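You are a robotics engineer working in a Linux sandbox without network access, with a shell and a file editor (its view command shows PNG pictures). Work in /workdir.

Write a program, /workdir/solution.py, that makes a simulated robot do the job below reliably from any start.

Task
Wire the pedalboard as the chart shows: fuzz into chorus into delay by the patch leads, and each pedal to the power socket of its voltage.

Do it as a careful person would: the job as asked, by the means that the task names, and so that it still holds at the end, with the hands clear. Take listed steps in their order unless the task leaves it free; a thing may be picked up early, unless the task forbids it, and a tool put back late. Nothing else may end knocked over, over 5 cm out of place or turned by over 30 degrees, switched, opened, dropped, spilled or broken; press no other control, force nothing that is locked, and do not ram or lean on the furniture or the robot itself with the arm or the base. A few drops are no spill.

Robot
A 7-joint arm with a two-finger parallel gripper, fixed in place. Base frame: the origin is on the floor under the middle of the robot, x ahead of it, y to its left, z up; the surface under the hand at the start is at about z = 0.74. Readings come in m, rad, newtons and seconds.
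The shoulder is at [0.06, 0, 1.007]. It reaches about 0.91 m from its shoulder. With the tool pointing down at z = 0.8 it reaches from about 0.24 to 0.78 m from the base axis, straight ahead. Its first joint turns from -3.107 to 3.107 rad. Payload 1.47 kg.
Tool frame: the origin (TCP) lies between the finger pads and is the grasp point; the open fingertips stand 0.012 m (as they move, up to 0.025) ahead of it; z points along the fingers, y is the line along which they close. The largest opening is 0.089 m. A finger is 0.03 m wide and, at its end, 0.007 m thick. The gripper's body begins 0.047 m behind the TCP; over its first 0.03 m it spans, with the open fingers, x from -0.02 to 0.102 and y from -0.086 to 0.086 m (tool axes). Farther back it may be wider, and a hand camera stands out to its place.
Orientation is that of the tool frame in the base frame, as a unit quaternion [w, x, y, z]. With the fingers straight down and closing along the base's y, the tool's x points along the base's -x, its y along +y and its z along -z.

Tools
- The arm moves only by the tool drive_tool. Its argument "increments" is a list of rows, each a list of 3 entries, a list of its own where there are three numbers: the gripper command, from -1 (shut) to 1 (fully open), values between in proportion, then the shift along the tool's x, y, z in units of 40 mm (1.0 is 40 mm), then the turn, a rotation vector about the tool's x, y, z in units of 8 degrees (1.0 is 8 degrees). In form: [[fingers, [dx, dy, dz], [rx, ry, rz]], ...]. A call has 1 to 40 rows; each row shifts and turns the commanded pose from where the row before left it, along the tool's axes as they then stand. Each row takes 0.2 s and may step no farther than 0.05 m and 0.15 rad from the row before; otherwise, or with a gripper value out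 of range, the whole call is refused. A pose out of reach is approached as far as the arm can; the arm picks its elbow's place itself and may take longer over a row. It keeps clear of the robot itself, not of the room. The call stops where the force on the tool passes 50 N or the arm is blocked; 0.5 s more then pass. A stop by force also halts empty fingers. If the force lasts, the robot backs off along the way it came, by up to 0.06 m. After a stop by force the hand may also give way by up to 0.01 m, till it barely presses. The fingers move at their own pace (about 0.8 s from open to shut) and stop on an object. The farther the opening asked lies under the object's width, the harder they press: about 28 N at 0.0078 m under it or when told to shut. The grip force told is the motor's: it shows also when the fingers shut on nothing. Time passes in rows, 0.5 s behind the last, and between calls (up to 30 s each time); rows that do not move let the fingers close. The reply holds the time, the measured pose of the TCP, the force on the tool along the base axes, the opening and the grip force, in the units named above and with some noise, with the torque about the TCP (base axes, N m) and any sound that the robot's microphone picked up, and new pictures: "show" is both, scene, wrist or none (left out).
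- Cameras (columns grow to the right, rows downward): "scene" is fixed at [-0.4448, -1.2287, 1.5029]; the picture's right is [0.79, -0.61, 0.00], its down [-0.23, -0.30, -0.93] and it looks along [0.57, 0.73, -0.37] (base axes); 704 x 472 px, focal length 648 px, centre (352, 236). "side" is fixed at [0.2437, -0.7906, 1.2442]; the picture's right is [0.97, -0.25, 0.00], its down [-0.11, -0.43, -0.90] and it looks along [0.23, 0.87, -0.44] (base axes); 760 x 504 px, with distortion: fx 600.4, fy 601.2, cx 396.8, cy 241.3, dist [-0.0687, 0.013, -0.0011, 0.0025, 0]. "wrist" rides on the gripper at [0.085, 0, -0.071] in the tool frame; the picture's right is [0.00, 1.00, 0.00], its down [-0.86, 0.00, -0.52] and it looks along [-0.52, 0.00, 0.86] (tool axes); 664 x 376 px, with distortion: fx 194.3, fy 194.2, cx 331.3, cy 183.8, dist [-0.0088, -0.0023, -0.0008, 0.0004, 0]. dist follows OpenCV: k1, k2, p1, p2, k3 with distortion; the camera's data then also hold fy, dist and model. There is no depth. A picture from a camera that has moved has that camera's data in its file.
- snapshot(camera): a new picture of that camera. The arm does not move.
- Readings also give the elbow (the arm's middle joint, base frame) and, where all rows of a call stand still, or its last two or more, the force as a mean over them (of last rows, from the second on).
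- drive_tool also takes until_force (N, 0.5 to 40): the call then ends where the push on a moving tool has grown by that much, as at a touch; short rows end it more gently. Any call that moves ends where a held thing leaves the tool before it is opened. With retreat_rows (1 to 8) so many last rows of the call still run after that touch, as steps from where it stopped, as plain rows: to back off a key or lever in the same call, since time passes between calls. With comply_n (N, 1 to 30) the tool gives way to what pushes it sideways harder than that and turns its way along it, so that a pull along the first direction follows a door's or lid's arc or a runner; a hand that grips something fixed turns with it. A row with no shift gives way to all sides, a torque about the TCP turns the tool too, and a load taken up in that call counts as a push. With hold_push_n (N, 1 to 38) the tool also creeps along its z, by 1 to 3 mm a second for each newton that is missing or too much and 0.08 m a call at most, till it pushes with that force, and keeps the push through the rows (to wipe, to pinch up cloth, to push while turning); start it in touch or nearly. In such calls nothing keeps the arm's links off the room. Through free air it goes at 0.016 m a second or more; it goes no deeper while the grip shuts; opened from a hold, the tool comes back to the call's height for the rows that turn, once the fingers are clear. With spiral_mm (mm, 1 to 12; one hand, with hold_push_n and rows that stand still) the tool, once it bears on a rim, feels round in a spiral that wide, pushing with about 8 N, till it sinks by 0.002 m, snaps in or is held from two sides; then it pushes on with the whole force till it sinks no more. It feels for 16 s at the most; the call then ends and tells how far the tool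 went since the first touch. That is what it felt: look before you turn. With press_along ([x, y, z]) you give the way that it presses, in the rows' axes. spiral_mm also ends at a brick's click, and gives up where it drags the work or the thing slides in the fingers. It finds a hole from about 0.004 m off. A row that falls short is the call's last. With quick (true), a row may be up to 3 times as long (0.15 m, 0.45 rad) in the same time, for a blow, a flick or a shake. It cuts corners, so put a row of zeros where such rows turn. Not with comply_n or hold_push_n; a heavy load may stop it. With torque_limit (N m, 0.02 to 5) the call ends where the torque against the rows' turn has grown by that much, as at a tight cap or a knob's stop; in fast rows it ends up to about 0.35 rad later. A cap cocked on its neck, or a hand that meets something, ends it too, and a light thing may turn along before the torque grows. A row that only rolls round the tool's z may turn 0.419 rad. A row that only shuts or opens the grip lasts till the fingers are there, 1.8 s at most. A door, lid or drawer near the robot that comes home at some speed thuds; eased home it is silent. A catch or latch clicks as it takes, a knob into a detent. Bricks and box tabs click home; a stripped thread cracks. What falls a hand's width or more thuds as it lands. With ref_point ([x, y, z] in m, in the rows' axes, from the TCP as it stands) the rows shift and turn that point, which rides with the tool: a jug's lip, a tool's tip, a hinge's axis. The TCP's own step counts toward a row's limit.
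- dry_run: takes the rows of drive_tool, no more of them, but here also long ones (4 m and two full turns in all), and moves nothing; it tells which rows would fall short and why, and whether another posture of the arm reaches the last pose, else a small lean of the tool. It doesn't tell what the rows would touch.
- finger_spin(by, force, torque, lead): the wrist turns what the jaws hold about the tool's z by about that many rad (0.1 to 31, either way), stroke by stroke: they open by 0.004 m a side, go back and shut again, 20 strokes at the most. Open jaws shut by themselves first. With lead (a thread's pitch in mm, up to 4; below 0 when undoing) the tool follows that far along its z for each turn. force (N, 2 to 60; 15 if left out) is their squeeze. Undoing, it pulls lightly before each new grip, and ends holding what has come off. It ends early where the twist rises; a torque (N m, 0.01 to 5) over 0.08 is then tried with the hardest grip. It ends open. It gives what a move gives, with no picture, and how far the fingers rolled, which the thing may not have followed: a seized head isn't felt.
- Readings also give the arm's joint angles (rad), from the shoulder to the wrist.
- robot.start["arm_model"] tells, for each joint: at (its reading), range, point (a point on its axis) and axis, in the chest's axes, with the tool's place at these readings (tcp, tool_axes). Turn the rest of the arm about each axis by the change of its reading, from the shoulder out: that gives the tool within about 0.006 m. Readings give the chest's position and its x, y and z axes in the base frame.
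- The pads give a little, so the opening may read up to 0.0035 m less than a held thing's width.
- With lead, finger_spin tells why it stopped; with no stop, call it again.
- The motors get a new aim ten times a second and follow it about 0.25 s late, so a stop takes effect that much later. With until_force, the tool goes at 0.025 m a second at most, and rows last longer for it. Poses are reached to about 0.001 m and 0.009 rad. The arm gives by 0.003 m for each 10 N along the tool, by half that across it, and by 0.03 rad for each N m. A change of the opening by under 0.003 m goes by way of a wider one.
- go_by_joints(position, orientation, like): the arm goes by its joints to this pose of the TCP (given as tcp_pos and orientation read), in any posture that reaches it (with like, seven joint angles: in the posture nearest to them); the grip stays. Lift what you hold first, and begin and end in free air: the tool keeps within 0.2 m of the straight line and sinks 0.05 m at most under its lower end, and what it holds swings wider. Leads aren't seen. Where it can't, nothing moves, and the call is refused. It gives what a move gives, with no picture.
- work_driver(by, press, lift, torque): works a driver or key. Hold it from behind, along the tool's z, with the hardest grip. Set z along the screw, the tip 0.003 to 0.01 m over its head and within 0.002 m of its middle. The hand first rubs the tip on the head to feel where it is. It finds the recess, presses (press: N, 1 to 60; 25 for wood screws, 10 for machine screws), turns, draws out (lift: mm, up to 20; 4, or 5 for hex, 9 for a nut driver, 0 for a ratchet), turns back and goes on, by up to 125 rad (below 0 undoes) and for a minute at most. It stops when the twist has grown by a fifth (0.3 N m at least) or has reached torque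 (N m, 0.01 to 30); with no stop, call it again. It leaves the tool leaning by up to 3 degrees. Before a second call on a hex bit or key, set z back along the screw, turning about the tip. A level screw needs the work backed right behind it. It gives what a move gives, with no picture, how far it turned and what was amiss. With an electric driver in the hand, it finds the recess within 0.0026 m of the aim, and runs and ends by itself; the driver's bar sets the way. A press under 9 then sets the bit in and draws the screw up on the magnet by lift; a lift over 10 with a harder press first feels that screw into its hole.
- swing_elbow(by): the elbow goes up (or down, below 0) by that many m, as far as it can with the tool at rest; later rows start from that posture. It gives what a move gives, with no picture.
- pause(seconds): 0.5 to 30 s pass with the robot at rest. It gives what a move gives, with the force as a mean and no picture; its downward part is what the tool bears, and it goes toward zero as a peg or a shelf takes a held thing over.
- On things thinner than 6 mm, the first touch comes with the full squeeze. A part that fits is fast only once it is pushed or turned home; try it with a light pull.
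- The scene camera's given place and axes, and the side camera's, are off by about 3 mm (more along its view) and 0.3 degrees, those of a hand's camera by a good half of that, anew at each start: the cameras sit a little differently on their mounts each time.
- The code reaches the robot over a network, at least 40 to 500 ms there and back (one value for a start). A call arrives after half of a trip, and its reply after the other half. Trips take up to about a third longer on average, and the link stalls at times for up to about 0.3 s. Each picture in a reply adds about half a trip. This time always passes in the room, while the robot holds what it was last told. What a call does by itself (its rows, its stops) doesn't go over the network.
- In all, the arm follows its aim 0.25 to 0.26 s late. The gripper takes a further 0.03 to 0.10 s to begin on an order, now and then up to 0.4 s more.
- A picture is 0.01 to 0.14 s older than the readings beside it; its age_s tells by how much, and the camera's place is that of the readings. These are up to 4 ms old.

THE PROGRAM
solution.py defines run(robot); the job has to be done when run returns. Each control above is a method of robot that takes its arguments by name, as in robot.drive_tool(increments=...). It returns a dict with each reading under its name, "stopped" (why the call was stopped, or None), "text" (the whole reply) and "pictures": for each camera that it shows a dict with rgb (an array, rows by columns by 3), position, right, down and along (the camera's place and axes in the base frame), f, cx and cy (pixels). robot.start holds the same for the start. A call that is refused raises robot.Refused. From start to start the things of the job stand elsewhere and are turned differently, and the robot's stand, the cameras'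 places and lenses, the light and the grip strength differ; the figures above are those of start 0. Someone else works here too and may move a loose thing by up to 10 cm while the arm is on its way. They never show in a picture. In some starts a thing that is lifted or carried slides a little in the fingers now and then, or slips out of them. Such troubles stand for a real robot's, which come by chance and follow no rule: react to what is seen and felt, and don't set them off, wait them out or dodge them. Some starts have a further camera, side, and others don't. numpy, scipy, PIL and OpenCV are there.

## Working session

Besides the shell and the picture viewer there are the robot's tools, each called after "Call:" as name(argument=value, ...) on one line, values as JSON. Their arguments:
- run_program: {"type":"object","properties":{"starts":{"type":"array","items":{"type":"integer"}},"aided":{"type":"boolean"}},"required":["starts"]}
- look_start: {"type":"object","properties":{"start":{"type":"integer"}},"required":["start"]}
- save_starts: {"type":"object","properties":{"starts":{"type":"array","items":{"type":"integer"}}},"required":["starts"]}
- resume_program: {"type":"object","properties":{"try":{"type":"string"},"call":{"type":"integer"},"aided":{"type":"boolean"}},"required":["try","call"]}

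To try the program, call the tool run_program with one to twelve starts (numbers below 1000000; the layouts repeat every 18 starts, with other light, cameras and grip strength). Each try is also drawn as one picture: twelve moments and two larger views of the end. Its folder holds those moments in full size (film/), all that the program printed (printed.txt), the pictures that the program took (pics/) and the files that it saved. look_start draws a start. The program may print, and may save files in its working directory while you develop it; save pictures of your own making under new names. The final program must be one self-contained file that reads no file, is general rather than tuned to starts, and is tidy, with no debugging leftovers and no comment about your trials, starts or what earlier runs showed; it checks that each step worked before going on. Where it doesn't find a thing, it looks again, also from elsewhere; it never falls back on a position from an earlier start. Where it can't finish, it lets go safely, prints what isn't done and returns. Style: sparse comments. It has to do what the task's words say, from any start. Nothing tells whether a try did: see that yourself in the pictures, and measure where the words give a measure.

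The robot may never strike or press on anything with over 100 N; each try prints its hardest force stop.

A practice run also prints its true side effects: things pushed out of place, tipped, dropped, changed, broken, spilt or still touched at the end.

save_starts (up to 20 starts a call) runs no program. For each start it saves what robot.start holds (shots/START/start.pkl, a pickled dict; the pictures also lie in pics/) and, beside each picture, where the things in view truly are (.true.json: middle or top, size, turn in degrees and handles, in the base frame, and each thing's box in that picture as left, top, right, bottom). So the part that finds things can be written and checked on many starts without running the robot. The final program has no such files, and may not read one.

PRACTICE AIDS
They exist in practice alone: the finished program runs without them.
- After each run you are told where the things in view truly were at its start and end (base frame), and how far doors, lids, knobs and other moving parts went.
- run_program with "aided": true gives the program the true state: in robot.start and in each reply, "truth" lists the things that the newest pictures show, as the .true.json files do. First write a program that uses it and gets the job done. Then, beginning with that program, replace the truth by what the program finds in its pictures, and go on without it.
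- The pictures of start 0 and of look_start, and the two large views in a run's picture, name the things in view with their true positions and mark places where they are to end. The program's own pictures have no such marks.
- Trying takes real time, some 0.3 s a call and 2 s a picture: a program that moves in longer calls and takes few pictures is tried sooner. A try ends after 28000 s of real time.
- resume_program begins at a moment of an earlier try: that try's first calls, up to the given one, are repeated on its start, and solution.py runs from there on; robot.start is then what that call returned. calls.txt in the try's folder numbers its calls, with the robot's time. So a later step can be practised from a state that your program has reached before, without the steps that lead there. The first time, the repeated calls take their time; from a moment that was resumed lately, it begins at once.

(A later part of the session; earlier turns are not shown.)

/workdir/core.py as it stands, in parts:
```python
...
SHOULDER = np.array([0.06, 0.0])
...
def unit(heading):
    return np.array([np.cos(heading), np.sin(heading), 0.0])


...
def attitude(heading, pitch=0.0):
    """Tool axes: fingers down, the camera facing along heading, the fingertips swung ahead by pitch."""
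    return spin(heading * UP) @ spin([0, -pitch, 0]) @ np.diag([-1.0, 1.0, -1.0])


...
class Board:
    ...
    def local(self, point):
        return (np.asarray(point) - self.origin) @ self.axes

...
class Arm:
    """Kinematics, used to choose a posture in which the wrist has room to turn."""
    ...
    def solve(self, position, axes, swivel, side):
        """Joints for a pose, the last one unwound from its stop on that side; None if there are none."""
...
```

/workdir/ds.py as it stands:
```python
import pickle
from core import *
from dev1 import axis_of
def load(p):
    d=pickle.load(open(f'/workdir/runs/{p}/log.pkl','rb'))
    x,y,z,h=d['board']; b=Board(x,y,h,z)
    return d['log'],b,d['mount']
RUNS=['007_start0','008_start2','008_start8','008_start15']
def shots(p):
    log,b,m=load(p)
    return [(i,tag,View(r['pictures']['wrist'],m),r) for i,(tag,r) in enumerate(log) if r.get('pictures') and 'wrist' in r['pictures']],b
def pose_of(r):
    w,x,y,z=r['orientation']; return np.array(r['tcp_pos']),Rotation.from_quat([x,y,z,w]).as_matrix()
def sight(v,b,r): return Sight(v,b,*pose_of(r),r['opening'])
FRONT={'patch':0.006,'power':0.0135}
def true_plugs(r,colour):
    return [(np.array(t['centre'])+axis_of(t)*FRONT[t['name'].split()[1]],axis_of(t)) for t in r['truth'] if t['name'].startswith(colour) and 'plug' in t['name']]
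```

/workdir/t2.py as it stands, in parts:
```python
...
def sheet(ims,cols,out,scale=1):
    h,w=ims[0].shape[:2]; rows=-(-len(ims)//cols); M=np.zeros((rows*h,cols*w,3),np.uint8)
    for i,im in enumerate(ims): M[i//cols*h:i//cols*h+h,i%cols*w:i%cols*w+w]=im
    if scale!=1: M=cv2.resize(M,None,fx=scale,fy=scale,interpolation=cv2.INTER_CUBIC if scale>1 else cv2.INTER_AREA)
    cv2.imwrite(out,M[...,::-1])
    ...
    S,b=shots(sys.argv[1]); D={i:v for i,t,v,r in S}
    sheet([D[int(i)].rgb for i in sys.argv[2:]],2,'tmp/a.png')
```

```bash
cd /workdir; for s in 25 32 35 19 21 22 23; do echo "== $s"; grep -v "^ *[0-9]* \(yellow\|red\|white\|black\|blue\) \[\|seat True open [0-9. ]*z [-0-9.]* | p([-0-9,]*)\( p([-0-9,]*)\)\?$\|   -> [a-z]" runs/012_start$s/notes.txt | cut -c1-170; done
```

```text
== 25
   27 survey [0.4366 0.5275 0.7401] 44.77 [-1.5, 1.7, -3.8, 3.3, -1.9, 1.5] (np.int64(46), 52, 12)
   41   sweep {'yellow': [-100, 66], 'red': [-81, -141], 'white': [-69, -28], 'black': [-181, 166], 'blue': [-53, -235]}
  330   -> SHIFT [-131, -33] at 80 0.58 0B:2.8 0c:0.6
  356   laid open 2.4 z 1.7 [-191, -83] 4
  364   -> SHIFT [-148, -86] at 48 0.49 0B:1.3 0c:0.5
  388   laid open 2.9 z 0.1 [-188, -26] 14
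  434   seat True open 12.4 z 0.1 | p(0,-1,-1) s(9,-1,-0)@-0.03
  490   seat True open 12.2 z 0.7 | p(3,-0,-0) s(9,-0,-0)
  652   IN-HAND off [-0.7, -0.7, 1.1] axis [-0.03, 0.12]
  685   seat True open 11.6 z 1.5 | p(1,-0,1) s(7,0,1)@-0.09 p(8,-0,1) p(10,0,1)@0.07
  709 survey [0.4369 0.5275 0.7401] 44.77 [-1.5, 1.7, -3.8, 3.3, -1.9, 1.5] (np.int64(6), 7, 2)
  723 inspect ['fuzz 9V'] -1/0.85 0/0.85 -1/0.84 -1/0.84 -1/0.77 0/0.80 -3/0.64 -2/0.53 1/0.85 1/0.86
  738   withdraw False
  741   PRESS fuzz 9V filled True snap False
  753 inspect [] -1/0.84 0/0.84 -1/0.85 -1/0.84 -1/0.76 -1/0.80 -1/0.68 -2/0.53 0/0.84 1/0.86
== 32
   30 survey [0.4537 0.5012 0.7403] 45.94 [-1.4, 0.0, 0.5, -0.5, -0.4, 0.4] (np.int64(54), 54, 12)
   45   sweep {'yellow': [-149, 100], 'red': [-68, -116], 'white': [-65, -9], 'black': [-59, 244], 'blue': [-52, -218]}
  122   -> SHIFT [-174, 70] at 110 0.65 0B:0.7 0c:0.5
  158   laid open 3.8 z -0.0 [-154, 10] 0
  173   -> SHIFT [-107, 88] at 20 0.03 0B:0.5 0c:0.7
  216   laid open 14.2 z 1.4 [-137, 128] -46
  234   -> SHIFT [-130, 132] at 20 0.21 0B:0.7 0c:0.5
  280   laid open 14.6 z 1.8 [-100, 112] -42
  529   seat True open 12.1 z 2.1 | p(0,-0,-0) s(9,-1,-1)@-0.03
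  543   -> SHIFT [-160, -20] at 116 0.70 0B:1.1 0c:0.7
  572   laid open 1.6 z 1.5 [-180, 80] 0
  624   seat True open 12.0 z -0.0 | p(3,-0,0) s(8,-0,-0)@-0.03
  676   seat True open 12.1 z 1.6 | p(2,-0,0) s(10,-1,0)
  727   seat True open 11.9 z 1.4 | p(0,1,-1) s(10,-1,-1)@-0.04
  771   laid open 12.1 z 3.1 [-59, -217] -11
  842   -> SHIFT [-83, -196] at 56 0.96 0B:2.1 0c:1.0
  862   carry stopped row 9: the force on the tool changed by [-90, -206, 35]
  869   laid open 3.5 z 3.6 [-183, -296] 14
  879   -> SHIFT [-95, -191] at 76 1.11 0B:2.1 0c:1.0
  910   laid open 2.3 z 0.3 [-195, -291] 25
  983   seat True open 11.3 z 1.3 | p(3,-0,0) s(8,-0,-0)@-0.03
  999 inspect [] -1/0.85 -1/0.80 -1/0.87 -1/0.88 1/0.83 0/0.79 -1/0.76 -2/0.64 2/0.73 2/0.89
== 35
   30 survey [0.5245 0.4989 0.7392] 43.15 [-1.1, 1.4, -0.6, 1.8, 0.1, -1.5] (np.int64(51), 54, 12)
   43   sweep {'yellow': [-143, 40], 'red': [-96, -171], 'white': [-83, -68], 'black': [-108, 192], 'blue': [-71, -279]}
  110   -> SHIFT [-154, 70] at 54 0.49 0B:0.6 0c:0.5
  143   laid open 5.9 z 1.7 [-144, 0] -26
  151   -> SHIFT [-110, 27] at 20 0.05 0B:0.5 0c:0.8
  180   laid open 14.0 z 0.9 [-130, 57] -29
  197   -> SHIFT [-119, 60] at 20 0.00 0B:0.5 0c:0.5
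  233   laid open 14.3 z 1.2 [-89, 40] -33
  438   laid open 12.1 z 3.0 [-109, -69] -10
  480   seat True open 12.0 z 1.1 | p(0,0,-0) s(8,0,-0)@-0.02
  492   -> SHIFT [-149, -19] at 84 0.60 0B:1.8 0c:0.6
  516   laid open 3.3 z 1.5 [-199, -89] -1
  667   seat True open 12.1 z 1.3 | p(3,0,-0) s(8,0,-0)
  780   IN-HAND off [0.1, -1.0, 0.1] axis [-0.01, 0.1]
  807 inspect [] -1/0.79 0/0.71 -1/0.82 0/0.82 2/0.87 2/0.81 1/0.73 -2/0.76 3/0.85 2/0.83
== 19
   34 survey [0.58   0.0284 0.7397] 0.35 [1.0, -1.0, -2.2, 1.1, 1.2, -5.4] (np.int64(55), 55, 12)
   48   sweep {'yellow': [-88, 131], 'red': [-92, -174], 'white': [-120, 14], 'black': [-139, 230], 'blue': [-163, -188]}
  335   seat True open 12.0 z 1.5 | p(3,-0,0) s(10,0,0)
  495   seat True open 12.2 z 1.5 | p(2,0,-1) s(9,0,-1)@-0.03
  568   -> SHIFT [-178, -200] at 76 0.57 0B:1.2 0c:0.6
  597   laid open 2.9 z 1.2 [-158, -260] -28
  674   seat True open 12.2 z 0.6 | p(3,0,0) s(9,0,0)@-0.02
  690 inspect [] -1/0.85 -1/0.87 -1/0.85 -1/0.87 0/0.83 -1/0.83 -2/0.70 -1/0.68 1/0.87 2/0.90
== 21
   28 survey [0.5206 0.4942 0.7403] 43.81 [-0.3, -1.7, -1.8, 0.6, 0.5, 1.1] (np.int64(54), 55, 12)
   42   sweep {'yellow': [-82, 36], 'red': [-99, -157], 'white': [-53, -67], 'black': [-76, 167], 'blue': [-51, -202]}
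  222   -> SHIFT [-101, -99] at 54 0.49 0B:2.1 0c:0.5
  249   laid open 6.3 z -0.5 [-131, -149] -23
  366   -> SHIFT [-168, -25] at 132 0.74 0B:1.3 0c:0.7
  393   laid open 1.9 z 1.0 [-208, -105] 0
  513   -> SHIFT [-118, 173] at 60 0.52 0B:2.8 0c:0.5
  537   laid open 2.7 z 0.4 [-178, 223] 34
  638   seat True open 12.1 z 0.7 | p(1,0,-1) s(9,-0,-1)@-0.05
  711 inspect [] -1/0.83 0/0.81 -1/0.83 -1/0.81 1/0.81 1/0.80 -4/0.69 -1/0.64 2/0.85 3/0.86
== 22
   28 survey [0.4616 0.4871 0.7404] 45.41 [0.9, 0.6, 3.5, 1.2, 1.1, 1.4] (np.int64(49), 53, 12)
   42   sweep {'yellow': [-150, 149], 'red': [-168, -14], 'white': [-49, 26], 'black': [-88, 247], 'blue': [-61, -120]}
  136   IN-HAND off [-5.0, -0.3, -2.1] axis [0.01, -0.03]
  165   -> SHIFT [-246, -4] at 94 0.61 0B:1.7 0c:0.6 1B:4.0 1c:0.7
  192   laid open 4.0 z 1.5 [-276, -64] 0
  201   -> SHIFT [-260, -64] at 78 0.56 0B:1.8 0c:0.6 1B:4.8 1c:0.7
  232   laid open 3.5 z 1.2 [-270, 6] -11
  296   -> SHIFT [-208, -43] at 118 2.09 0B:3.6 0c:0.6
  335   laid open 4.0 z 0.3 [-168, -143] 0
  345   -> SHIFT [-156, -102] at 74 0.55 0B:2.5 0c:0.5
  374   laid open 3.2 z 0.6 [-126, -162] -30
  384   -> SHIFT [-131, -163] at 78 0.58 0B:4.4 0c:0.6
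  414   laid open 3.4 z -0.2 [-221, -223] -20
  423   -> SHIFT [-220, -188] at 54 0.49 0B:0.9 0c:0.5
  451   laid open 5.9 z 0.2 [-180, -258] -31
  531   -> SHIFT [-76, 29] at 48 0.49 0B:0.5 0c:0.5 1B:2.1 1c:3.3
  565   laid open 6.5 z 1.2 [-146, 49] -33
  635   -> SHIFT [-71, -1] at 48 0.49 0B:1.9 0c:0.5
  671   laid open 2.8 z 0.3 [-151, 59] -18
  714   laid open 12.0 z 4.0 [-102, 78] -1
  766   seat True open 12.3 z 1.6 | p(1,0,0) s(9,0,-0)@-0.04
  886   -> SHIFT [-92, -76] at 68 0.55 0B:2.7 0c:0.6 1B:4.0 1c:0.5
  918   laid open 2.8 z 1.1 [-202, -76] 0
  976   -> SHIFT [-111, -73] at 88 0.61 0B:3.5 0c:0.6
 1006   laid open 2.6 z 0.5 [-211, -13] 0
 1074 inspect [] 0/0.84 -1/0.86 -1/0.86 0/0.88 0/0.83 0/0.76 -1/0.76 -4/0.66 1/0.86 2/0.88
== 23
   26 survey [0.4415 0.427  0.7399] 44.58 [-1.2, 0.2, 2.8, 5.8, 0.8, 1.6] (np.int64(50), 56, 12)
   39   sweep {'yellow': [-145, 110], 'red': [-76, -109], 'white': [-57, 91], 'blue': [-94, -174]}
  112   -> SHIFT [-152, 96] at 70 0.54 0B:3.6 0c:0.5
  137   laid open 3.5 z 0.5 [-172, 176] 32
  366   seat True open 12.0 z 1.3 | p(3,0,-0) s(8,0,-0)@-0.03
  378   -> SHIFT [-75, 132] at 56 0.57 0B:2.3 0c:0.6
  400   laid open 2.6 z 0.2 [-95, 72] -12
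  453   sweep {'blue': [-98, -226], 'black': [-113, 231]}
  608   seat True open 12.0 z 1.2 | p(3,0,-0) s(9,1,-0)@-0.03
  628   -> SHIFT [-193, -204] at 140 0.76 0B:2.9 0c:0.8
  664   laid open 2.2 z 1.1 [-163, -304] 0
  731   seat True open 12.2 z 1.0 | p(2,1,0) s(7,0,0)
  744 inspect [] 0/0.85 -1/0.84 -1/0.85 -1/0.87 1/0.76 -1/0.80 -2/0.73 -2/0.69 3/0.89 2/0.89
```

```bash
cd /workdir; cat t14.py; cat runs/012_start34/printed.txt | head; ls runs/012_start34; python3 - <<'EOF'
from ds import *
log,b,m=load('012_start34')
b0=Board(0.504,0.5104,np.radians(44.58))
for t,r in log:
    if t!='note' and 1845<r.get('time',0)<1950:
        w,x,y,z=r['orientation']
        T=[(t_['name'][:12],np.round(t_['centre'],3).tolist()) for t_ in r.get('truth',[]) if 'board' in t_['name'] or ('plug' in t_['name'] and t_['name'][:3]=='red')] if r.get('pictures') else ''
        print('%.1f'%r['time'],t,np.round(b0.local(r['tcp_pos'])*1000).astype(int),np.round(np.array(r['wrist_force'])@b0.axes,1),'%.1f'%(r['opening']*1000),(r['stopped'] or '')[:40],r.get('heard',''),T)
EOF
```

```text
import sys
from ds import *
def show(p,t0,t1,col):
    log,b,m=load(p)
    for i,(t,r) in enumerate(log):
        if t=='note': continue
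        if t0<r['time']<t1:
            s=''
            if r.get('pictures') and 'truth' in r:
                T=true_plugs(r,col)
                if T:
                    n,a=min(T,key=lambda t:np.linalg.norm(t[0]-r['tcp_pos'])); s='nose %s axis %s'%(np.round(b.local(n)*1000,1),np.round(a@b.axes,2))
            print(i,t[:6],r['time'],np.round(b.local(r['tcp_pos'])*1000,1),np.round(np.array(r['wrist_force'])@b.axes,1),np.round(np.array(r['moment'])@b.axes,2),r['opening'],r.get('heard') or '',(r['stopped'] or '')[8:17],s)
if __name__=='__main__': show(sys.argv[1],float(sys.argv[2]),float(sys.argv[3]),sys.argv[4])
calls.txt
film
film.png
log.pkl
notes.txt
pics
printed.txt
solution.py
1845.1 plug_in [ -64 -243   83] [ 0.4  0.  -1.6] 12.1   [('red patch pl', [0.575, 0.43, 0.778]), ('red patch pl', [0.617, 0.388, 0.778])]
1849.5 plug_in [ -38 -202   60] [ 0.7 -0.4 -0.6] 12.1   
1850.8 plug_in [ -35 -203   59] [0.6 0.  0.5] 12.1   
1855.3 seat [ -25 -202   59] [ 0.7  0.7 -0.7] 12.1 stopped in row 19: the force on the tool  
1860.3 seat [ -19 -202   59] [0.3 2.1 0.3] 12.1 stopped in row 21: the force on the tool snap 
1861.5 let_go [ -19 -204   59] [1.1 0.6 0.5] 20.8   
1864.0 let_go [ -24 -202   86] [ 0.1 -0.5  0.4] 20.8   
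1866.4 locate [-166 -163  123] [ 0.6 -0.8  0.1] 20.8   [('red patch pl', [0.575, 0.43, 0.778]), ('red patch pl', [0.617, 0.388, 0.778])]
1868.4 locate [ -58 -129  123] [0.6 0.1 0.4] 20.8   [('red patch pl', [0.575, 0.43, 0.778]), ('red patch pl', [0.617, 0.388, 0.778]), ('pedalboard', [0.555, 0.557, 0.781])]
1870.5 locate [ -18 -221  124] [ 1.  -0.4  0.3] 20.8   [('red patch pl', [0.575, 0.43, 0.778]), ('red patch pl', [0.617, 0.388, 0.778])]
1872.5 locate [ -62 -322  123] [-0.   0.7  0.4] 20.8   [('red patch pl', [0.575, 0.43, 0.778]), ('red patch pl', [0.617, 0.388, 0.778])]
1874.5 locate [-170 -301  124] [-0.6 -0.4  0.6] 20.8   [('red patch pl', [0.575, 0.43, 0.778]), ('red patch pl', [0.617, 0.388, 0.778])]
1881.8 take [-118 -144   97] [-1.   0.4 -0.1] 12.6   [('red patch pl', [0.575, 0.43, 0.778]), ('red patch pl', [0.617, 0.388, 0.778]), ('pedalboard', [0.555, 0.557, 0.781])]
1885.2 take [-124 -140   44] [-0.3 -0.1  0.2] 12.6   
1886.5 take [-126 -140   44] [ 0.5 -1.3  1.3] 12.6   
1888.9 take [-125 -139   25] [ 0.8 -0.6 -0.7] 12.6 stopped in row 6: the force on the tool   
1890.4 take [-125 -139   25] [0.1 0.4 0.4] 2.6   
1898.6 lay_out [-171 -218   33] [2.5 1.6 0.8] 2.6 stopped in row 37: the force on the tool  
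1899.8 lay_out [-171 -218   28] [3.9 1.4 0.4] 2.6   
1901.0 let_go [-171 -217   28] [2.3 2.2 1.4] 12.1   
1904.5 let_go [-173 -217   85] [ 4.4  2.4 -1.7] 11.7   
1906.3 locate [-175 -242  118] [13.  11.9 -8.6] 18.7   [('red patch pl', [0.565, 0.418, 0.778]), ('red patch pl', [0.606, 0.374, 0.779])]
1908.2 locate [-108 -230  129] [ 0.1 -0.2 -0.2] 20.3   [('red patch pl', [0.565, 0.418, 0.778]), ('red patch pl', [0.606, 0.374, 0.778])]
1910.2 locate [ -46 -297  114] [-4.4 15.8 -6.2] 20.3   [('red patch pl', [0.575, 0.416, 0.778]), ('red patch pl', [0.617, 0.372, 0.779])]
1912.4 locate [-104 -398  125] [  6.5  24.7 -13.7] 20.2   [('red patch pl', [0.641, 0.336, 0.778]), ('red patch pl', [0.687, 0.298, 0.779])]
1914.9 locate [-175 -370  115] [ 3.4  4.9 -2.4] 19.9 stopped in row 5: the arm was blocked; t  [('red patch pl', [0.624, 0.32, 0.778]), ('red patch pl', [0.668, 0.279, 0.778])]
1916.3 locate [-175 -371  115] [ 3.9  5.  -2.3] 19.9   [('red patch pl', [0.624, 0.32, 0.778]), ('red patch pl', [0.668, 0.279, 0.778])]
1921.6 sweep [-123 -274  172] [1.3 0.9 0.3] 19.9   [('red patch pl', [0.624, 0.32, 0.778]), ('red patch pl', [0.668, 0.28, 0.778])]
1924.0 sweep [-118  -83  168] [ 0.6 -0.1  0. ] 19.9   [('red patch pl', [0.624, 0.32, 0.778]), ('red patch pl', [0.668, 0.28, 0.778]), ('pedalboard', [0.595, 0.446, 0.781])]
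1926.5 sweep [-117  102  170] [-0.4 -0.9  0.9] 19.9   [('red patch pl', [0.624, 0.32, 0.778]), ('red patch pl', [0.668, 0.28, 0.778]), ('pedalboard', [0.595, 0.446, 0.781])]
1928.9 sweep [-128  285  169] [0.2 0.4 0.8] 19.9   [('red patch pl', [0.624, 0.32, 0.778]), ('red patch pl', [0.668, 0.28, 0.778])]
1936.6 locate [-175 -188  122] [ 0.9 -0.6 -0.1] 19.9   [('red patch pl', [0.624, 0.32, 0.778]), ('red patch pl', [0.668, 0.28, 0.778]), ('pedalboard', [0.595, 0.446, 0.781])]
1938.8 locate [ -74 -154  125] [-0.4  0.1  0.1] 19.9   [('red patch pl', [0.624, 0.32, 0.778]), ('red patch pl', [0.668, 0.28, 0.778]), ('pedalboard', [0.595, 0.446, 0.781])]
1940.9 locate [ -22 -245  124] [-0.5 -0.4  0. ] 19.9   [('red patch pl', [0.624, 0.32, 0.778]), ('red patch pl', [0.668, 0.28, 0.778]), ('pedalboard', [0.595, 0.446, 0.781])]
1943.0 locate [ -83 -349  124] [ 0.3  0.6 -0.3] 19.9   [('red patch pl', [0.624, 0.32, 0.778]), ('red patch pl', [0.668, 0.28, 0.778])]
1945.0 locate [-188 -327  124] [-0.4  0.1 -0.6] 19.9   [('red patch pl', [0.624, 0.32, 0.778]), ('red patch pl', [0.668, 0.28, 0.778])]
1949.5 survey [-79   3 239] [-0.1  0.4  0.5] 19.9   [('red patch pl', [0.624, 0.32, 0.778]), ('red patch pl', [0.668, 0.28, 0.778]), ('pedalboard', [0.595, 0.446, 0.781])]
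```

```bash
cd /workdir; cat t2.py | head -20; python3 - <<'EOF'
from ds import *
from t2 import sheet
log,b,m=load('012_start34')
ims=[]
for t,r in log:
    if t!='note' and 1869<r.get('time',0)<1925 and r.get('pictures') and round(r['time']) in (1870,1882,1906,1908,1910,1912,1916,1922):
        im=r['pictures']['wrist']['rgb'][...,:3].copy(); cv2.putText(im,'%.0f'%r['time'],(10,30),0,1,(255,0,255),2); ims.append(im[:,100:564])
sheet(ims,3,'tmp/a.png',1.25)
EOF
```

```text
import sys
from ds import *
def sheet(ims,cols,out,scale=1):
    h,w=ims[0].shape[:2]; rows=-(-len(ims)//cols); M=np.zeros((rows*h,cols*w,3),np.uint8)
    for i,im in enumerate(ims): M[i//cols*h:i//cols*h+h,i%cols*w:i%cols*w+w]=im
    if scale!=1: M=cv2.resize(M,None,fx=scale,fy=scale,interpolation=cv2.INTER_CUBIC if scale>1 else cv2.INTER_AREA)
    cv2.imwrite(out,M[...,::-1])
if __name__=='__main__':
    S,b=shots(sys.argv[1]); D={i:v for i,t,v,r in S}
    sheet([D[int(i)].rgb for i in sys.argv[2:]],2,'tmp/a.png')
```

View /workdir/tmp/a.png

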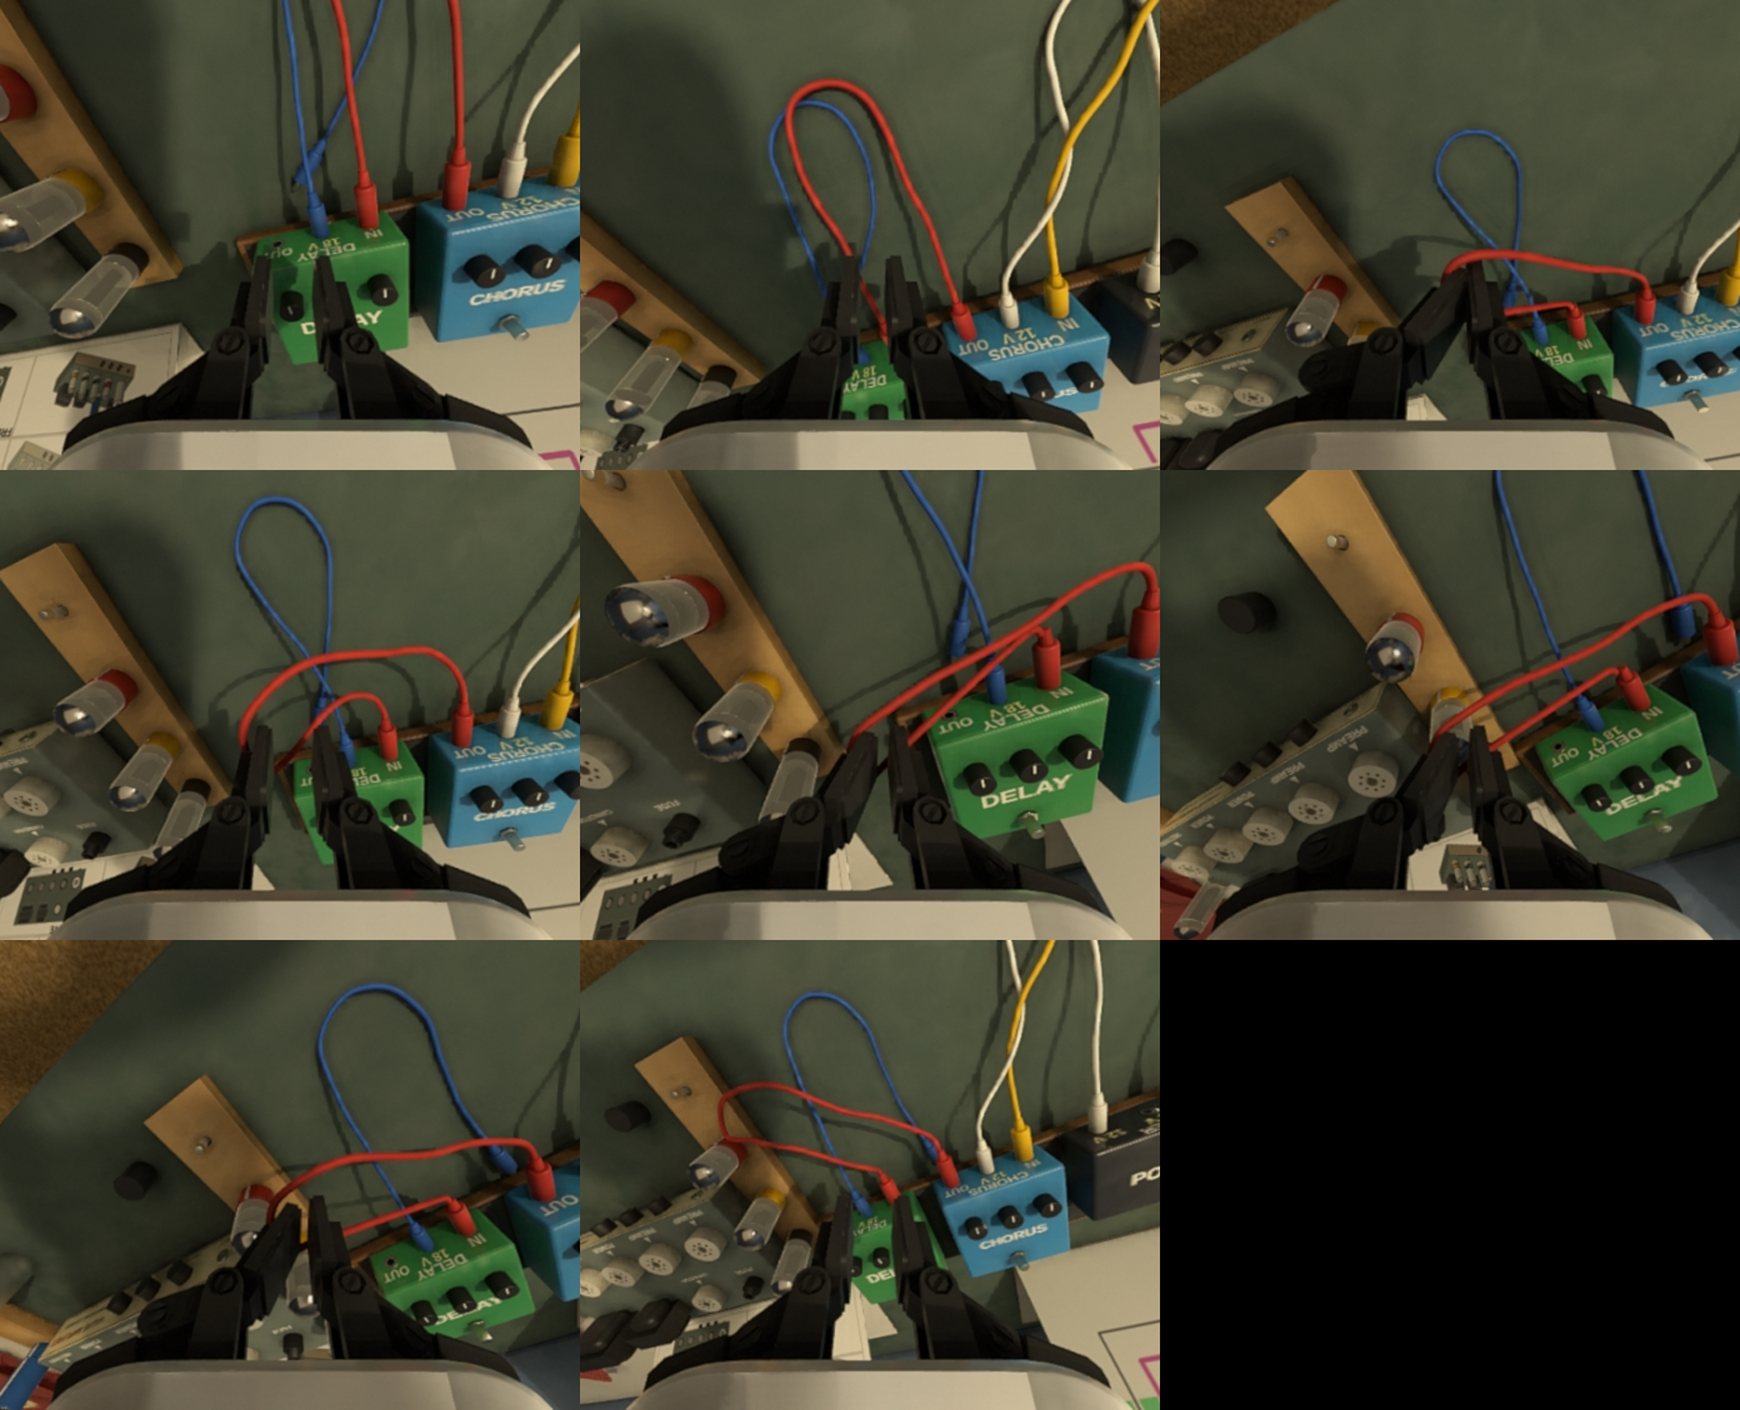

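```bash
cd /workdir; ls shots | tr '\n' ' '; python3 - <<'EOF'
import json,glob,pickle,numpy as np
from core import *
for s in range(18):
    items={}
    for f in glob.glob(f'shots/{s}/pics/*.true.json'):
        d=json.load(open(f)); d=d if isinstance(d,list) else d.get('things',d)
        for t in d: items[(t['name'],tuple(np.round(t.get('centre',[0,0,0]),2)))]=t
    pb=[t for t in items.values() if t['name']=='pedalboard']
    if not pb: print(s,'no board',len(items)); continue
    pb=pb[0]; h=np.radians(pb['yaw']+90); c=np.array(pb['centre'])-0.068*unit(h); b=Board(c[0],c[1],h)
    if s==0: print(pb); print({k[0]:np.round(np.array(t.get('size'))*1000).tolist() for k,t in items.items()})
    out=[]
    for t in items.values():
        if 'plug' in t['name'] or 'lead' in t['name'] or t is pb: continue
        l=b.local(t['centre'])*1000
        if l[0]<120: out.append('%s(%d,%d,%d)'%(t['name'][:9],*l))
    print(s,round(np.degrees(h)),' '.join(out))
EOF
grep -m3 "changed b" runs/012_start34/calls.txt; python3 -c "
from ds import *
log,b,m=load('012_start34')
print([r['text'] for t,r in log if t=='lay_out' and r['stopped']][0])"
```

```text
0 1 10 11 12 13 14 15 16 17 2 3 4 5 6 7 8 9 {'name': 'pedalboard', 'centre': [0.648, -0.026, 0.781], 'size': [0.55, 0.137, 0.082], 'yaw': -90.0, 'tilt': 0, 'foot_top_z': [0.74, 0.822], 'box': [321, 220, 491, 316]}
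time: 697.4
tcp_pos: [0.3082, 0.5435, 0.7662]
orientation: [0.002, -0.564, 0.826, -0.001]
wrist_force: [0.1, 0.7, 0.5]
moment: [0.02, 0.0, -0.01]
opening: 0.0142
grip_force: 27.9
joint angles: [1.798, 0.901, -0.833, 1.635, 0.777, 0.965, 2.634]
elbow: [0.0391, 0.2542, 1.1599]
joints allow a turn about the tool's z of: [0.524, -6.283]
chest position: [0.0, -0.0001, 1.007]
chest axes: [[1.0, 0.0, 0.0], [0.0, 1.0, 0.0], [0.0, 0.0, 1.0]]
stopped in row 11: the force on the tool changed by as much as was asked; the commanded pose now lies on the row's line, as far along as the tool gotTraceback (most recent call last):
  File "<stdin>", line 11, in <module>
TypeError: unsupported operand type(s) for *: 'NoneType' and 'int'
```

```bash
cd /workdir; cat > t23.py <<'EOF'
import json,glob,pickle,numpy as np
from core import *
sizes={}
for s in range(18):
    items={}
    for f in glob.glob(f'shots/{s}/pics/*.true.json'):
        d=json.load(open(f)); d=d if isinstance(d,list) else d.get('things',d)
        for t in d: items[(t['name'],tuple(np.round(t.get('centre',[0,0,0]),2)))]=t
    pb=[t for t in items.values() if t['name']=='pedalboard']
    if not pb: print(s,'no board',len(items)); continue
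    pb=pb[0]; h=np.radians(pb['yaw']+90); c=np.array(pb['centre'])-0.0555*unit(h); b=Board(c[0],c[1],h)
    out=[]
    for t in items.values():
        if 'plug' in t['name'] or 'lead' in t['name'] or t is pb or 'centre' not in t: continue
        l=b.local(t['centre'])*1000
        if l[0]<120 and abs(l[1])<520: out.append('%s(%d,%d)'%(t['name'][:9],*l[:2])); sizes[t['name']]=(t.get('size'),t.get('foot_top_z'))
    print(s,round(np.degrees(h)),' '.join(out))
print(sizes)
EOF
python3 t23.py; python3 -c "
from ds import *
log,b,m=load('012_start34')
print([(k,v) for t,r in log if t=='lay_out' and r['stopped'] for k,v in r.items() if k!='text'][-20:])"
```

```text
0 0 
1 0 
2 no board 16
3 no board 15
4 no board 15
5 45 
6 no board 15
7 no board 16
8 no board 16
9 no board 16
10 no board 16
11 no board 16
12 no board 15
13 3 
14 no board 15
15 no board 16
16 no board 15
17 43 
{}
[('chest axes', [[1.0, 0.0, 0.0], [0.0, 1.0, 0.0], [0.0, 0.0, 1.0]]), ('stopped in row 11', "the force on the tool changed by as much as was asked; the commanded pose now lies on the row's line, as far along as the tool got"), ('truth', [{'name': 'yellow patch lead', 'centre': [0.369, 0.418, 0.753], 'corners': [[0.327, 0.373, 0.746], [0.375, 0.356, 0.747], [0.502, 0.456, 0.778], [0.301, 0.524, 0.747]], 'top_z': 0.778}, {'name': 'yellow patch plug', 'centre': [0.313, 0.556, 0.747], 'size': [0.014, 0.014, 0.072], 'yaw': -21.0, 'tilt': 90, 'foot_top_z': [0.74, 0.755]}, {'name': 'yellow patch plug', 'centre': [0.526, 0.48, 0.778], 'size': [0.014, 0.014, 0.072], 'yaw': -45.0, 'tilt': 90, 'foot_top_z': [0.77, 0.786]}, {'name': 'red patch lead', 'centre': [0.45, 0.293, 0.744], 'corners': [[0.403, 0.237, 0.742], [0.436, 0.216, 0.744], [0.516, 0.365, 0.747], [0.46, 0.387, 0.747]], 'top_z': 0.747}, {'name':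 'red patch plug', 'centre': [0.476, 0.417, 0.747], 'size': [0.014, 0.014, 0.072], 'yaw': -29.0, 'tilt': 90, 'foot_top_z': [0.74, 0.755]}, {'name': 'red patch plug', 'centre': [0.526, 0.397, 0.747], 'size': [0.014, 0.014, 0.072], 'yaw': -16.0, 'tilt': 90, 'foot_top_z': [0.74, 0.755]}, {'name': 'black power lead', 'centre': [0.139, 0.476, 0.742], 'corners': [[0.074, 0.433, 0.74], [0.103, 0.41, 0.741], [0.22, 0.526, 0.746], [0.182, 0.561, 0.746]], 'top_z': 0.746}, {'name': 'black power plug', 'centre': [0.196, 0.576, 0.746], 'size': [0.012, 0.012, 0.046], 'yaw': -42.0, 'tilt': 90, 'foot_top_z': [0.74, 0.752]}, {'name': 'black power plug', 'centre': [0.234, 0.542, 0.746], 'size': [0.012, 0.012, 0.046], 'yaw': -42.0, 'tilt': 90, 'foot_top_z': [0.74, 0.752]}, {'name': 'white power lead', 'centre': [0.352, 0.382, 0.742], 'corners': [[0.307, 0.318, 0.742], [0.343, 0.307, 0.742], [0.406, 0.46, 0.746], [0.359, 0.478, 0.746]], 'top_z': 0.746}, {'name': 'white power plug', 'centre': [0.365, 0.498, 0.746], 'size': [0.012, 0.012, 0.046], 'yaw': -17.0, 'tilt': 90, 'foot_top_z': [0.74, 0.752]}, {'name': 'white power plug', 'centre': [0.413, 0.479, 0.746], 'size': [0.012, 0.012, 0.046], 'yaw': -19.0, 'tilt': 90, 'foot_top_z': [0.74, 0.752]}, {'name': 'blue power lead', 'centre': [0.489, 0.282, 0.742], 'corners': [[0.425, 0.249, 0.742], [0.584, 0.274, 0.746], [0.574, 0.325, 0.746], [0.417, 0.287, 0.742]], 'top_z': 0.746}, {'name': 'blue power plug', 'centre': [0.595, 0.329, 0.746], 'size': [0.012, 0.012, 0.046], 'yaw': -79.0, 'tilt': 90, 'foot_top_z': [0.74, 0.752]}, {'name': 'blue power plug', 'centre': [0.604, 0.278, 0.746], 'size': [0.012, 0.012, 0.046], 'yaw': -78.0, 'tilt': 90, 'foot_top_z': [0.74, 0.752]}, {'name': 'pedalboard', 'centre': [0.554, 0.557, 0.781], 'size': [0.55, 0.137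, 0.082], 'yaw': -45.0, 'tilt': 0, 'foot_top_z': [0.74, 0.822]}]), ('pictures', {}), ('stopped', "stopped in row 37: the force on the tool changed by as much as was asked; the commanded pose now lies on the row's line, as far along as the tool got"), ('time', 1898.6), ('tcp_pos', [0.5347, 0.235, 0.7726]), ('orientation', [0.004, -0.187, 0.982, 0.002]), ('wrist_force', [0.7, 2.9, 0.8]), ('moment', [0.06, -0.03, 0.04]), ('opening', 0.0026), ('grip_force', 28.1), ('joint angles', [1.337, 0.777, -0.974, 1.951, 0.852, 0.881, 2.67]), ('elbow', [0.1565, 0.2133, 1.1969]), ("joints allow a turn about the tool's z of", [0.524, -6.283]), ('chest position', [0.0, 0.0, 1.007]), ('chest axes', [[1.0, 0.0, 0.0], [0.0, 1.0, -0.0001], [0.0, 0.0001, 1.0]]), ('stopped in row 37', "the force on the tool changed by as much as was asked; the commanded pose now lies on the row's line, as far along as the tool got"), ('truth', [{'name': 'yellow patch lead', 'centre': [0.378, 0.469, 0.761], 'corners': [[0.326, 0.449, 0.747], [0.365, 0.408, 0.751], [0.502, 0.456, 0.777], [0.358, 0.602, 0.778]], 'top_z': 0.778}, {'name': 'yellow patch plug', 'centre': [0.382, 0.626, 0.778], 'size': [0.014, 0.014, 0.072], 'yaw': -45.0, 'tilt': 90, 'foot_top_z': [0.77, 0.786]}, {'name': 'yellow patch plug', 'centre': [0.526, 0.48, 0.778], 'size': [0.014, 0.014, 0.072], 'yaw': -45.0, 'tilt': 90, 'foot_top_z': [0.77, 0.786]}, {'name': 'red patch lead', 'centre': [0.541, 0.301, 0.764], 'corners': [[0.512, 0.229, 0.753], [0.542, 0.222, 0.754], [0.593, 0.362, 0.777], [0.551, 0.406, 0.778]], 'top_z': 0.778}, {'name': 'red patch plug', 'centre': [0.575, 0.43, 0.778], 'size': [0.014, 0.014, 0.072], 'yaw': -45.0, 'tilt': 90, 'foot_top_z': [0.77, 0.786]}, {'name': 'red patch plug', 'centre': [0.618, 0.387, 0.778], 'size': [0.014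, 0.014, 0.072], 'yaw': -44.0, 'tilt': 90, 'foot_top_z': [0.77, 0.786]}, {'name': 'black power lead', 'centre': [0.297, 0.489, 0.752], 'corners': [[0.27, 0.427, 0.742], [0.314, 0.427, 0.747], [0.406, 0.562, 0.778], [0.203, 0.573, 0.746]], 'top_z': 0.778}, {'name': 'black power plug', 'centre': [0.197, 0.592, 0.746], 'size': [0.012, 0.012, 0.046], 'yaw': 18.0, 'tilt': 90, 'foot_top_z': [0.739, 0.753]}, {'name': 'black power plug', 'centre': [0.42, 0.577, 0.778], 'size': [0.012, 0.012, 0.046], 'yaw': -45.0, 'tilt': 90, 'foot_top_z': [0.771, 0.784]}, {'name': 'white power lead', 'centre': [0.422, 0.426, 0.761], 'corners': [[0.371, 0.372, 0.742], [0.53, 0.436, 0.778], [0.462, 0.505, 0.779], [0.353, 0.396, 0.743]], 'top_z': 0.779}, {'name': 'white power plug', 'centre': [0.476, 0.519, 0.778], 'size': [0.012, 0.012, 0.046], 'yaw': -45.0, 'tilt': 89, 'foot_top_z': [0.771, 0.785]}, {'name': 'white power plug', 'centre': [0.545, 0.45, 0.778], 'size': [0.012, 0.012, 0.046], 'yaw': -46.0, 'tilt': 89, 'foot_top_z': [0.772, 0.785]}, {'name': 'blue power lead', 'centre': [0.56, 0.246, 0.753], 'corners': [[0.502, 0.206, 0.746], [0.53, 0.18, 0.742], [0.622, 0.343, 0.778], [0.622, 0.343, 0.778]], 'top_z': 0.778}, {'name': 'blue power plug', 'centre': [0.612, 0.3, 0.746], 'size': [0.012, 0.012, 0.046], 'yaw': -36.0, 'tilt': 90, 'foot_top_z': [0.739, 0.753]}, {'name': 'blue power plug', 'centre': [0.637, 0.357, 0.778], 'size': [0.012, 0.012, 0.046], 'yaw': -45.0, 'tilt': 90, 'foot_top_z': [0.772, 0.784]}, {'name': 'short valve', 'centre': [0.665, 0.144, 0.78], 'size': [0.032, 0.032, 0.071], 'yaw': -57.0, 'tilt': 0, 'foot_top_z': [0.744, 0.816]}]), ('pictures', {})]
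```

```bash
cd /workdir; cat > t23.py <<'EOF'
import glob,os,re
from ds import *
sizes={}; seen=set()
for f in sorted(glob.glob('runs/01[0-2]_*/log.pkl'),reverse=True)+glob.glob('runs/009_*/log.pkl'):
    p=f.split('/')[1]; s=int(p.split('start')[1])
    if s%18 in seen: continue
    try: log,b,m=load(p)
    except Exception: continue
    n=[r for t,r in log if t=='note']
    if n: x,y,z,h=n[0]['board']; b=Board(x,y,h,z)
    seen.add(s%18); items={}
    for t,r in log:
        for t in r.get('truth',[]):
            if 'plug' in t['name'] or 'lead' in t['name'] or t['name']=='pedalboard' or 'centre' not in t: continue
            items.setdefault(t['name'],t)
    out=[]
    for t in items.values():
        l=b.local(t['centre'])*1000
        if l[0]<150 and abs(l[1])<480: out.append('%s(%d,%d)'%(t['name'][:9],*l[:2])); sizes[t['name']]=(t.get('size'),t.get('foot_top_z'))
    print(s%18,round(np.degrees(b.heading)),b.origin[:2].round(2),' '.join(out))
print(sizes)
EOF
python3 t23.py
```

```text
17 43 [0.52 0.5 ] fuse(-201,-457) short val(-136,-455) rectifier(-68,-452) string nu(38,474) valve sta(-101,-453) tall valv(-1,-451)
16 45 [0.5  0.51] fuse(-207,-374) rectifier(-74,-373) short val(-142,-373) tall valv(-7,-373)
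14 46 [0.45 0.5 ] rectifier(-92,-401) short val(-160,-400) tall valv(-25,-401) fuse(-225,-398) valve sta(-124,-400)
7 45 [0.44 0.53] rectifier(-90,-433) short val(-158,-434) tall valv(-23,-432)
5 45 [0.44 0.43] short val(-139,-410) rectifier(-71,-408) valve sta(-104,-409) tall valv(-4,-408) fuse(-204,-409)
4 45 [0.46 0.49] rectifier(-83,-386) fuse(-216,-385) short val(-151,-385) valve sta(-116,-385) tall valv(-16,-385)
3 44 [0.52 0.49] short val(-136,-453) rectifier(-68,-451) string nu(49,474) tall valv(-1,-451) valve sta(-100,-452)
1 0 [0.58 0.03] short val(-160,-446) rectifier(-92,-446) string nu(50,476) tall valv(-25,-447) valve sta(-125,-446)
9 45 [0.44 0.45] short val(-156,-430) rectifier(-88,-429) tall valv(-21,-429)
6 44 [0.41 0.53] rectifier(-68,-408) short val(-136,-410) tall valv(-2,-407) fuse(-201,-411) valve sta(-102,-409)
13 3 [ 0.57 -0.06] rectifier(-100,-401) short val(-168,-398) tall valv(-33,-404) fuse(-233,-395)
11 45 [0.41 0.48] short val(-159,-410) rectifier(-91,-411) tall valv(-25,-411) valve sta(-124,-410)
10 43 [0.57 0.44] fuse(-194,-381) short val(-129,-379) rectifier(-61,-376) valve sta(-93,-377) tall valv(5,-375)
0 0 [ 0.58 -0.02] short val(-153,-446) rectifier(-85,-446) tall valv(-18,-445) string nu(44,478) fuse(-218,-447)
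15 43 [0.42 0.46] short val(-138,-452) string nu(38,477) rectifier(-70,-450) valve sta(-103,-451) tall valv(-3,-448)
2 45 [0.47 0.41] fuse(-222,-424) rectifier(-89,-425) tall valv(-21,-425)
12 44 [0.43 0.52] short val(-144,-428) rectifier(-76,-428) fuse(-209,-429) tall valv(-9,-426) valve sta(-108,-428)
{'fuse': ([0.006, 0.006, 0.032], [0.743, 0.775]), 'short valve': ([0.032, 0.032, 0.071], [0.744, 0.816]), 'rectifier valve': ([0.032, 0.032, 0.083], [0.744, 0.828]), 'string nut': ([0.006, 0.043, 0.01], [0.748, 0.758]), 'valve stand': ([0.054, 0.27, 0.018], [0.74, 0.758]), 'tall valve': ([0.032, 0.032, 0.093], [0.744, 0.838])}
```

View /workdir/runs/012_start34/film.png

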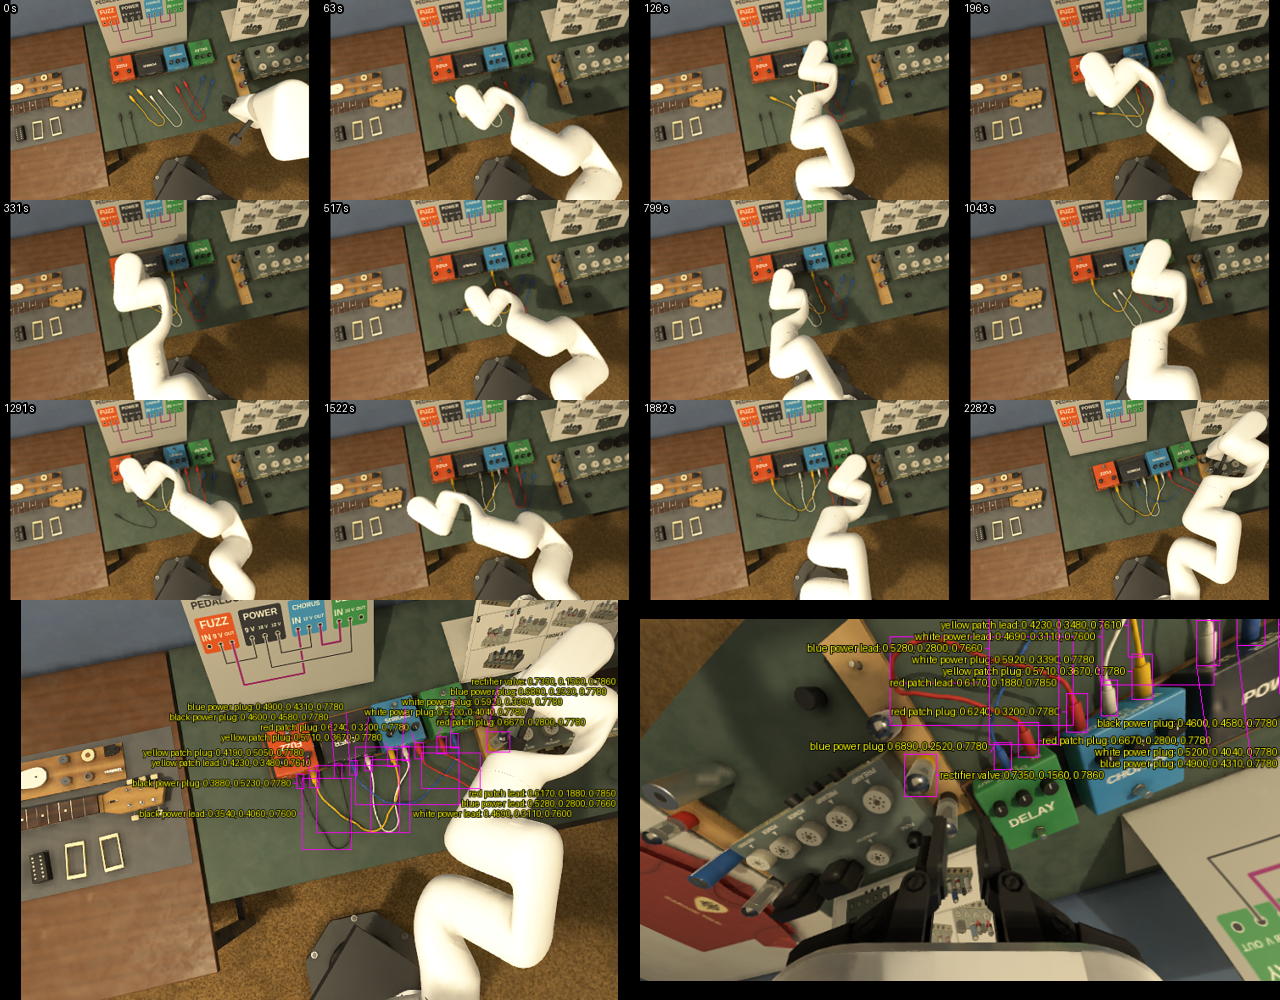

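```bash
cd /workdir; cat t18.py; cat > t24.py <<'EOF'
from ds import *
log,b,m=load('012_start21'); arm=Arm(log[0][1])
for reach in (0.25,0.35,0.45,0.55,0.62,0.68):
  for bear in (0,40,60,80):
    p=np.r_[SHOULDER+reach*unit(np.radians(bear))[:2],0.766]; out=[]
    for side in (-1,1):
        for sw in (0,15,35,50,65,80):
            ok=[t for t in range(-60,61,4) if arm.solve(p,attitude(np.radians(bear+t)),side*np.radians(sw)+side*1e-3,side) is not None]
            out.append('%4s'%((max(ok) if side<0 else min(ok)) if ok else '-'))
        out.append('|')
    print(reach,'%2d'%bear,' '.join(out))
EOF
timeout 550 python3 t24.py
```

```text
from t17 import *
for p,i,r,b,prev,nxt,mk in cases(['009_start0','009_start2']):
    if (p[-1],i) not in (('0',438),('0',395),('0',470),('2',198),('2',151),('2',163)): continue
    lead=next(l for l in CHART if l.colour==r['colour'])
    plan=Plan(b,[mk(q) for q in prev]); plugs=plan.plugs(lead)
    cl=Clutter(plan,lead,{k:next(l for l in CHART if l.colour==v) for k,v in r['filled'].items()})
    im=plan.sights[1].view.sample(plan.sights[1].view.rgb,plan.layer(0.002)).copy()
    im2=plan.sights[0].view.sample(plan.sights[0].view.rgb,plan.layer(0.002)).copy()
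    im=np.where(im.sum(-1,keepdims=True)>0,im,im2)
    K=4; im=cv2.resize(im,None,fx=K,fy=K,interpolation=cv2.INTER_CUBIC)
    def px(q): l=b.local(q); return (int(((l[1]-plan.YS[0])/plan.CELL+.5)*K),int(((l[0]-plan.XS[0])/plan.CELL+.5)*K))
    G=sorted((g for pl in plugs for g in cl.grips(pl)),key=lambda g:g.cost)
    for g in G: cv2.circle(im,px(g.spot),3,(0,255,0) if g.cost<0.9 else (255,0,255),-1)
    for s,h in plan.strands(lead): cv2.line(im,px(s-0.003*unit(h)),px(s+0.003*unit(h)),(0,255,255),1)
    g=G[0]; anchor=next((b.socket(n) for n in lead.sockets if n in r['filled']),None)
    spot,turn=cl.resting_place(g,[0.0],anchor); cv2.arrowedLine(im,px(g.spot),px(spot),(255,255,255),1)
    print(p,i,lead.colour,[(round(g.cost,2),round(g.behind,3)) for g in G[:4]])
    c=px(plugs[0].middle)[0]; c=min(max(c,260),im.shape[1]-260)
    globals().setdefault('ims',[]).append(im[:,c-260:c+260])
from t2 import sheet
sheet(ims,len(ims),'tmp/a.png',0.85)
0.25  0  -12   12   28   36   36   40 |   12  -12  -28  -36  -36  -40 |
0.25 40  -12   12   28   36   36   40 |   12    -    -    -    -    - |
0.25 60  -12   12   28   36   36   40 |   12    -    -    -    -    - |
0.25 80  -12   12   28   36   36   40 |   12    -    -    -    -    - |
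0.35  0  -12   12   28   36   40   40 |   12  -12  -28  -36  -40  -40 |
0.35 40  -12   12   28   36   40   40 |   12  -12    -    -    -    - |
0.35 60  -12   12   28   36   40   40 |   12  -12    -    -    -    - |
0.35 80  -12   12   28   36   40   40 |   12  -12    -    -    -    - |
0.45  0  -12    8   24   32   32   36 |   12   -8  -24  -28  -32  -36 |
0.45 40  -12    8   24   28   32   36 |   12   -8  -24  -28  -32    - |
0.45 60  -12    8   24   28   32   36 |   12   -8    -    -    -    - |
0.45 80  -12    8   24   28   32   36 |   12    -    -    -    -    - |
0.55  0  -12    0   16   24   28   28 |   12    0  -16  -24  -28  -28 |
0.55 40  -12    0   16   24   28   28 |   12    0  -16  -24  -28  -28 |
0.55 60  -12    0   16   24   28   28 |   12    0  -16  -24    -    - |
0.55 80  -12    0   16   24   28   28 |   12    0    -    -    -    - |
0.62  0  -12   -4    8   16   20   20 |   12    4   -8  -16  -20  -20 |
0.62 40  -12   -4    8   16   20   20 |   12    4   -8  -16  -20  -20 |
0.62 60  -12   -4    8   16   20   20 |   12    4   -8  -16  -20  -20 |
0.62 80  -12   -4    8   16   20   20 |   12    4    -    -    -    - |
0.68  0  -12   -4    4    8   12   12 |   12    4   -4   -8  -12  -12 |
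0.68 40  -12   -4    4    8   12   12 |   12    4   -4   -8  -12  -12 |
0.68 60  -12   -4    4    8   12   12 |   12    4   -4   -8  -12  -12 |
0.68 80  -12   -4    4    8   12   12 |   12    4   -4   -8  -12  -12 |
```

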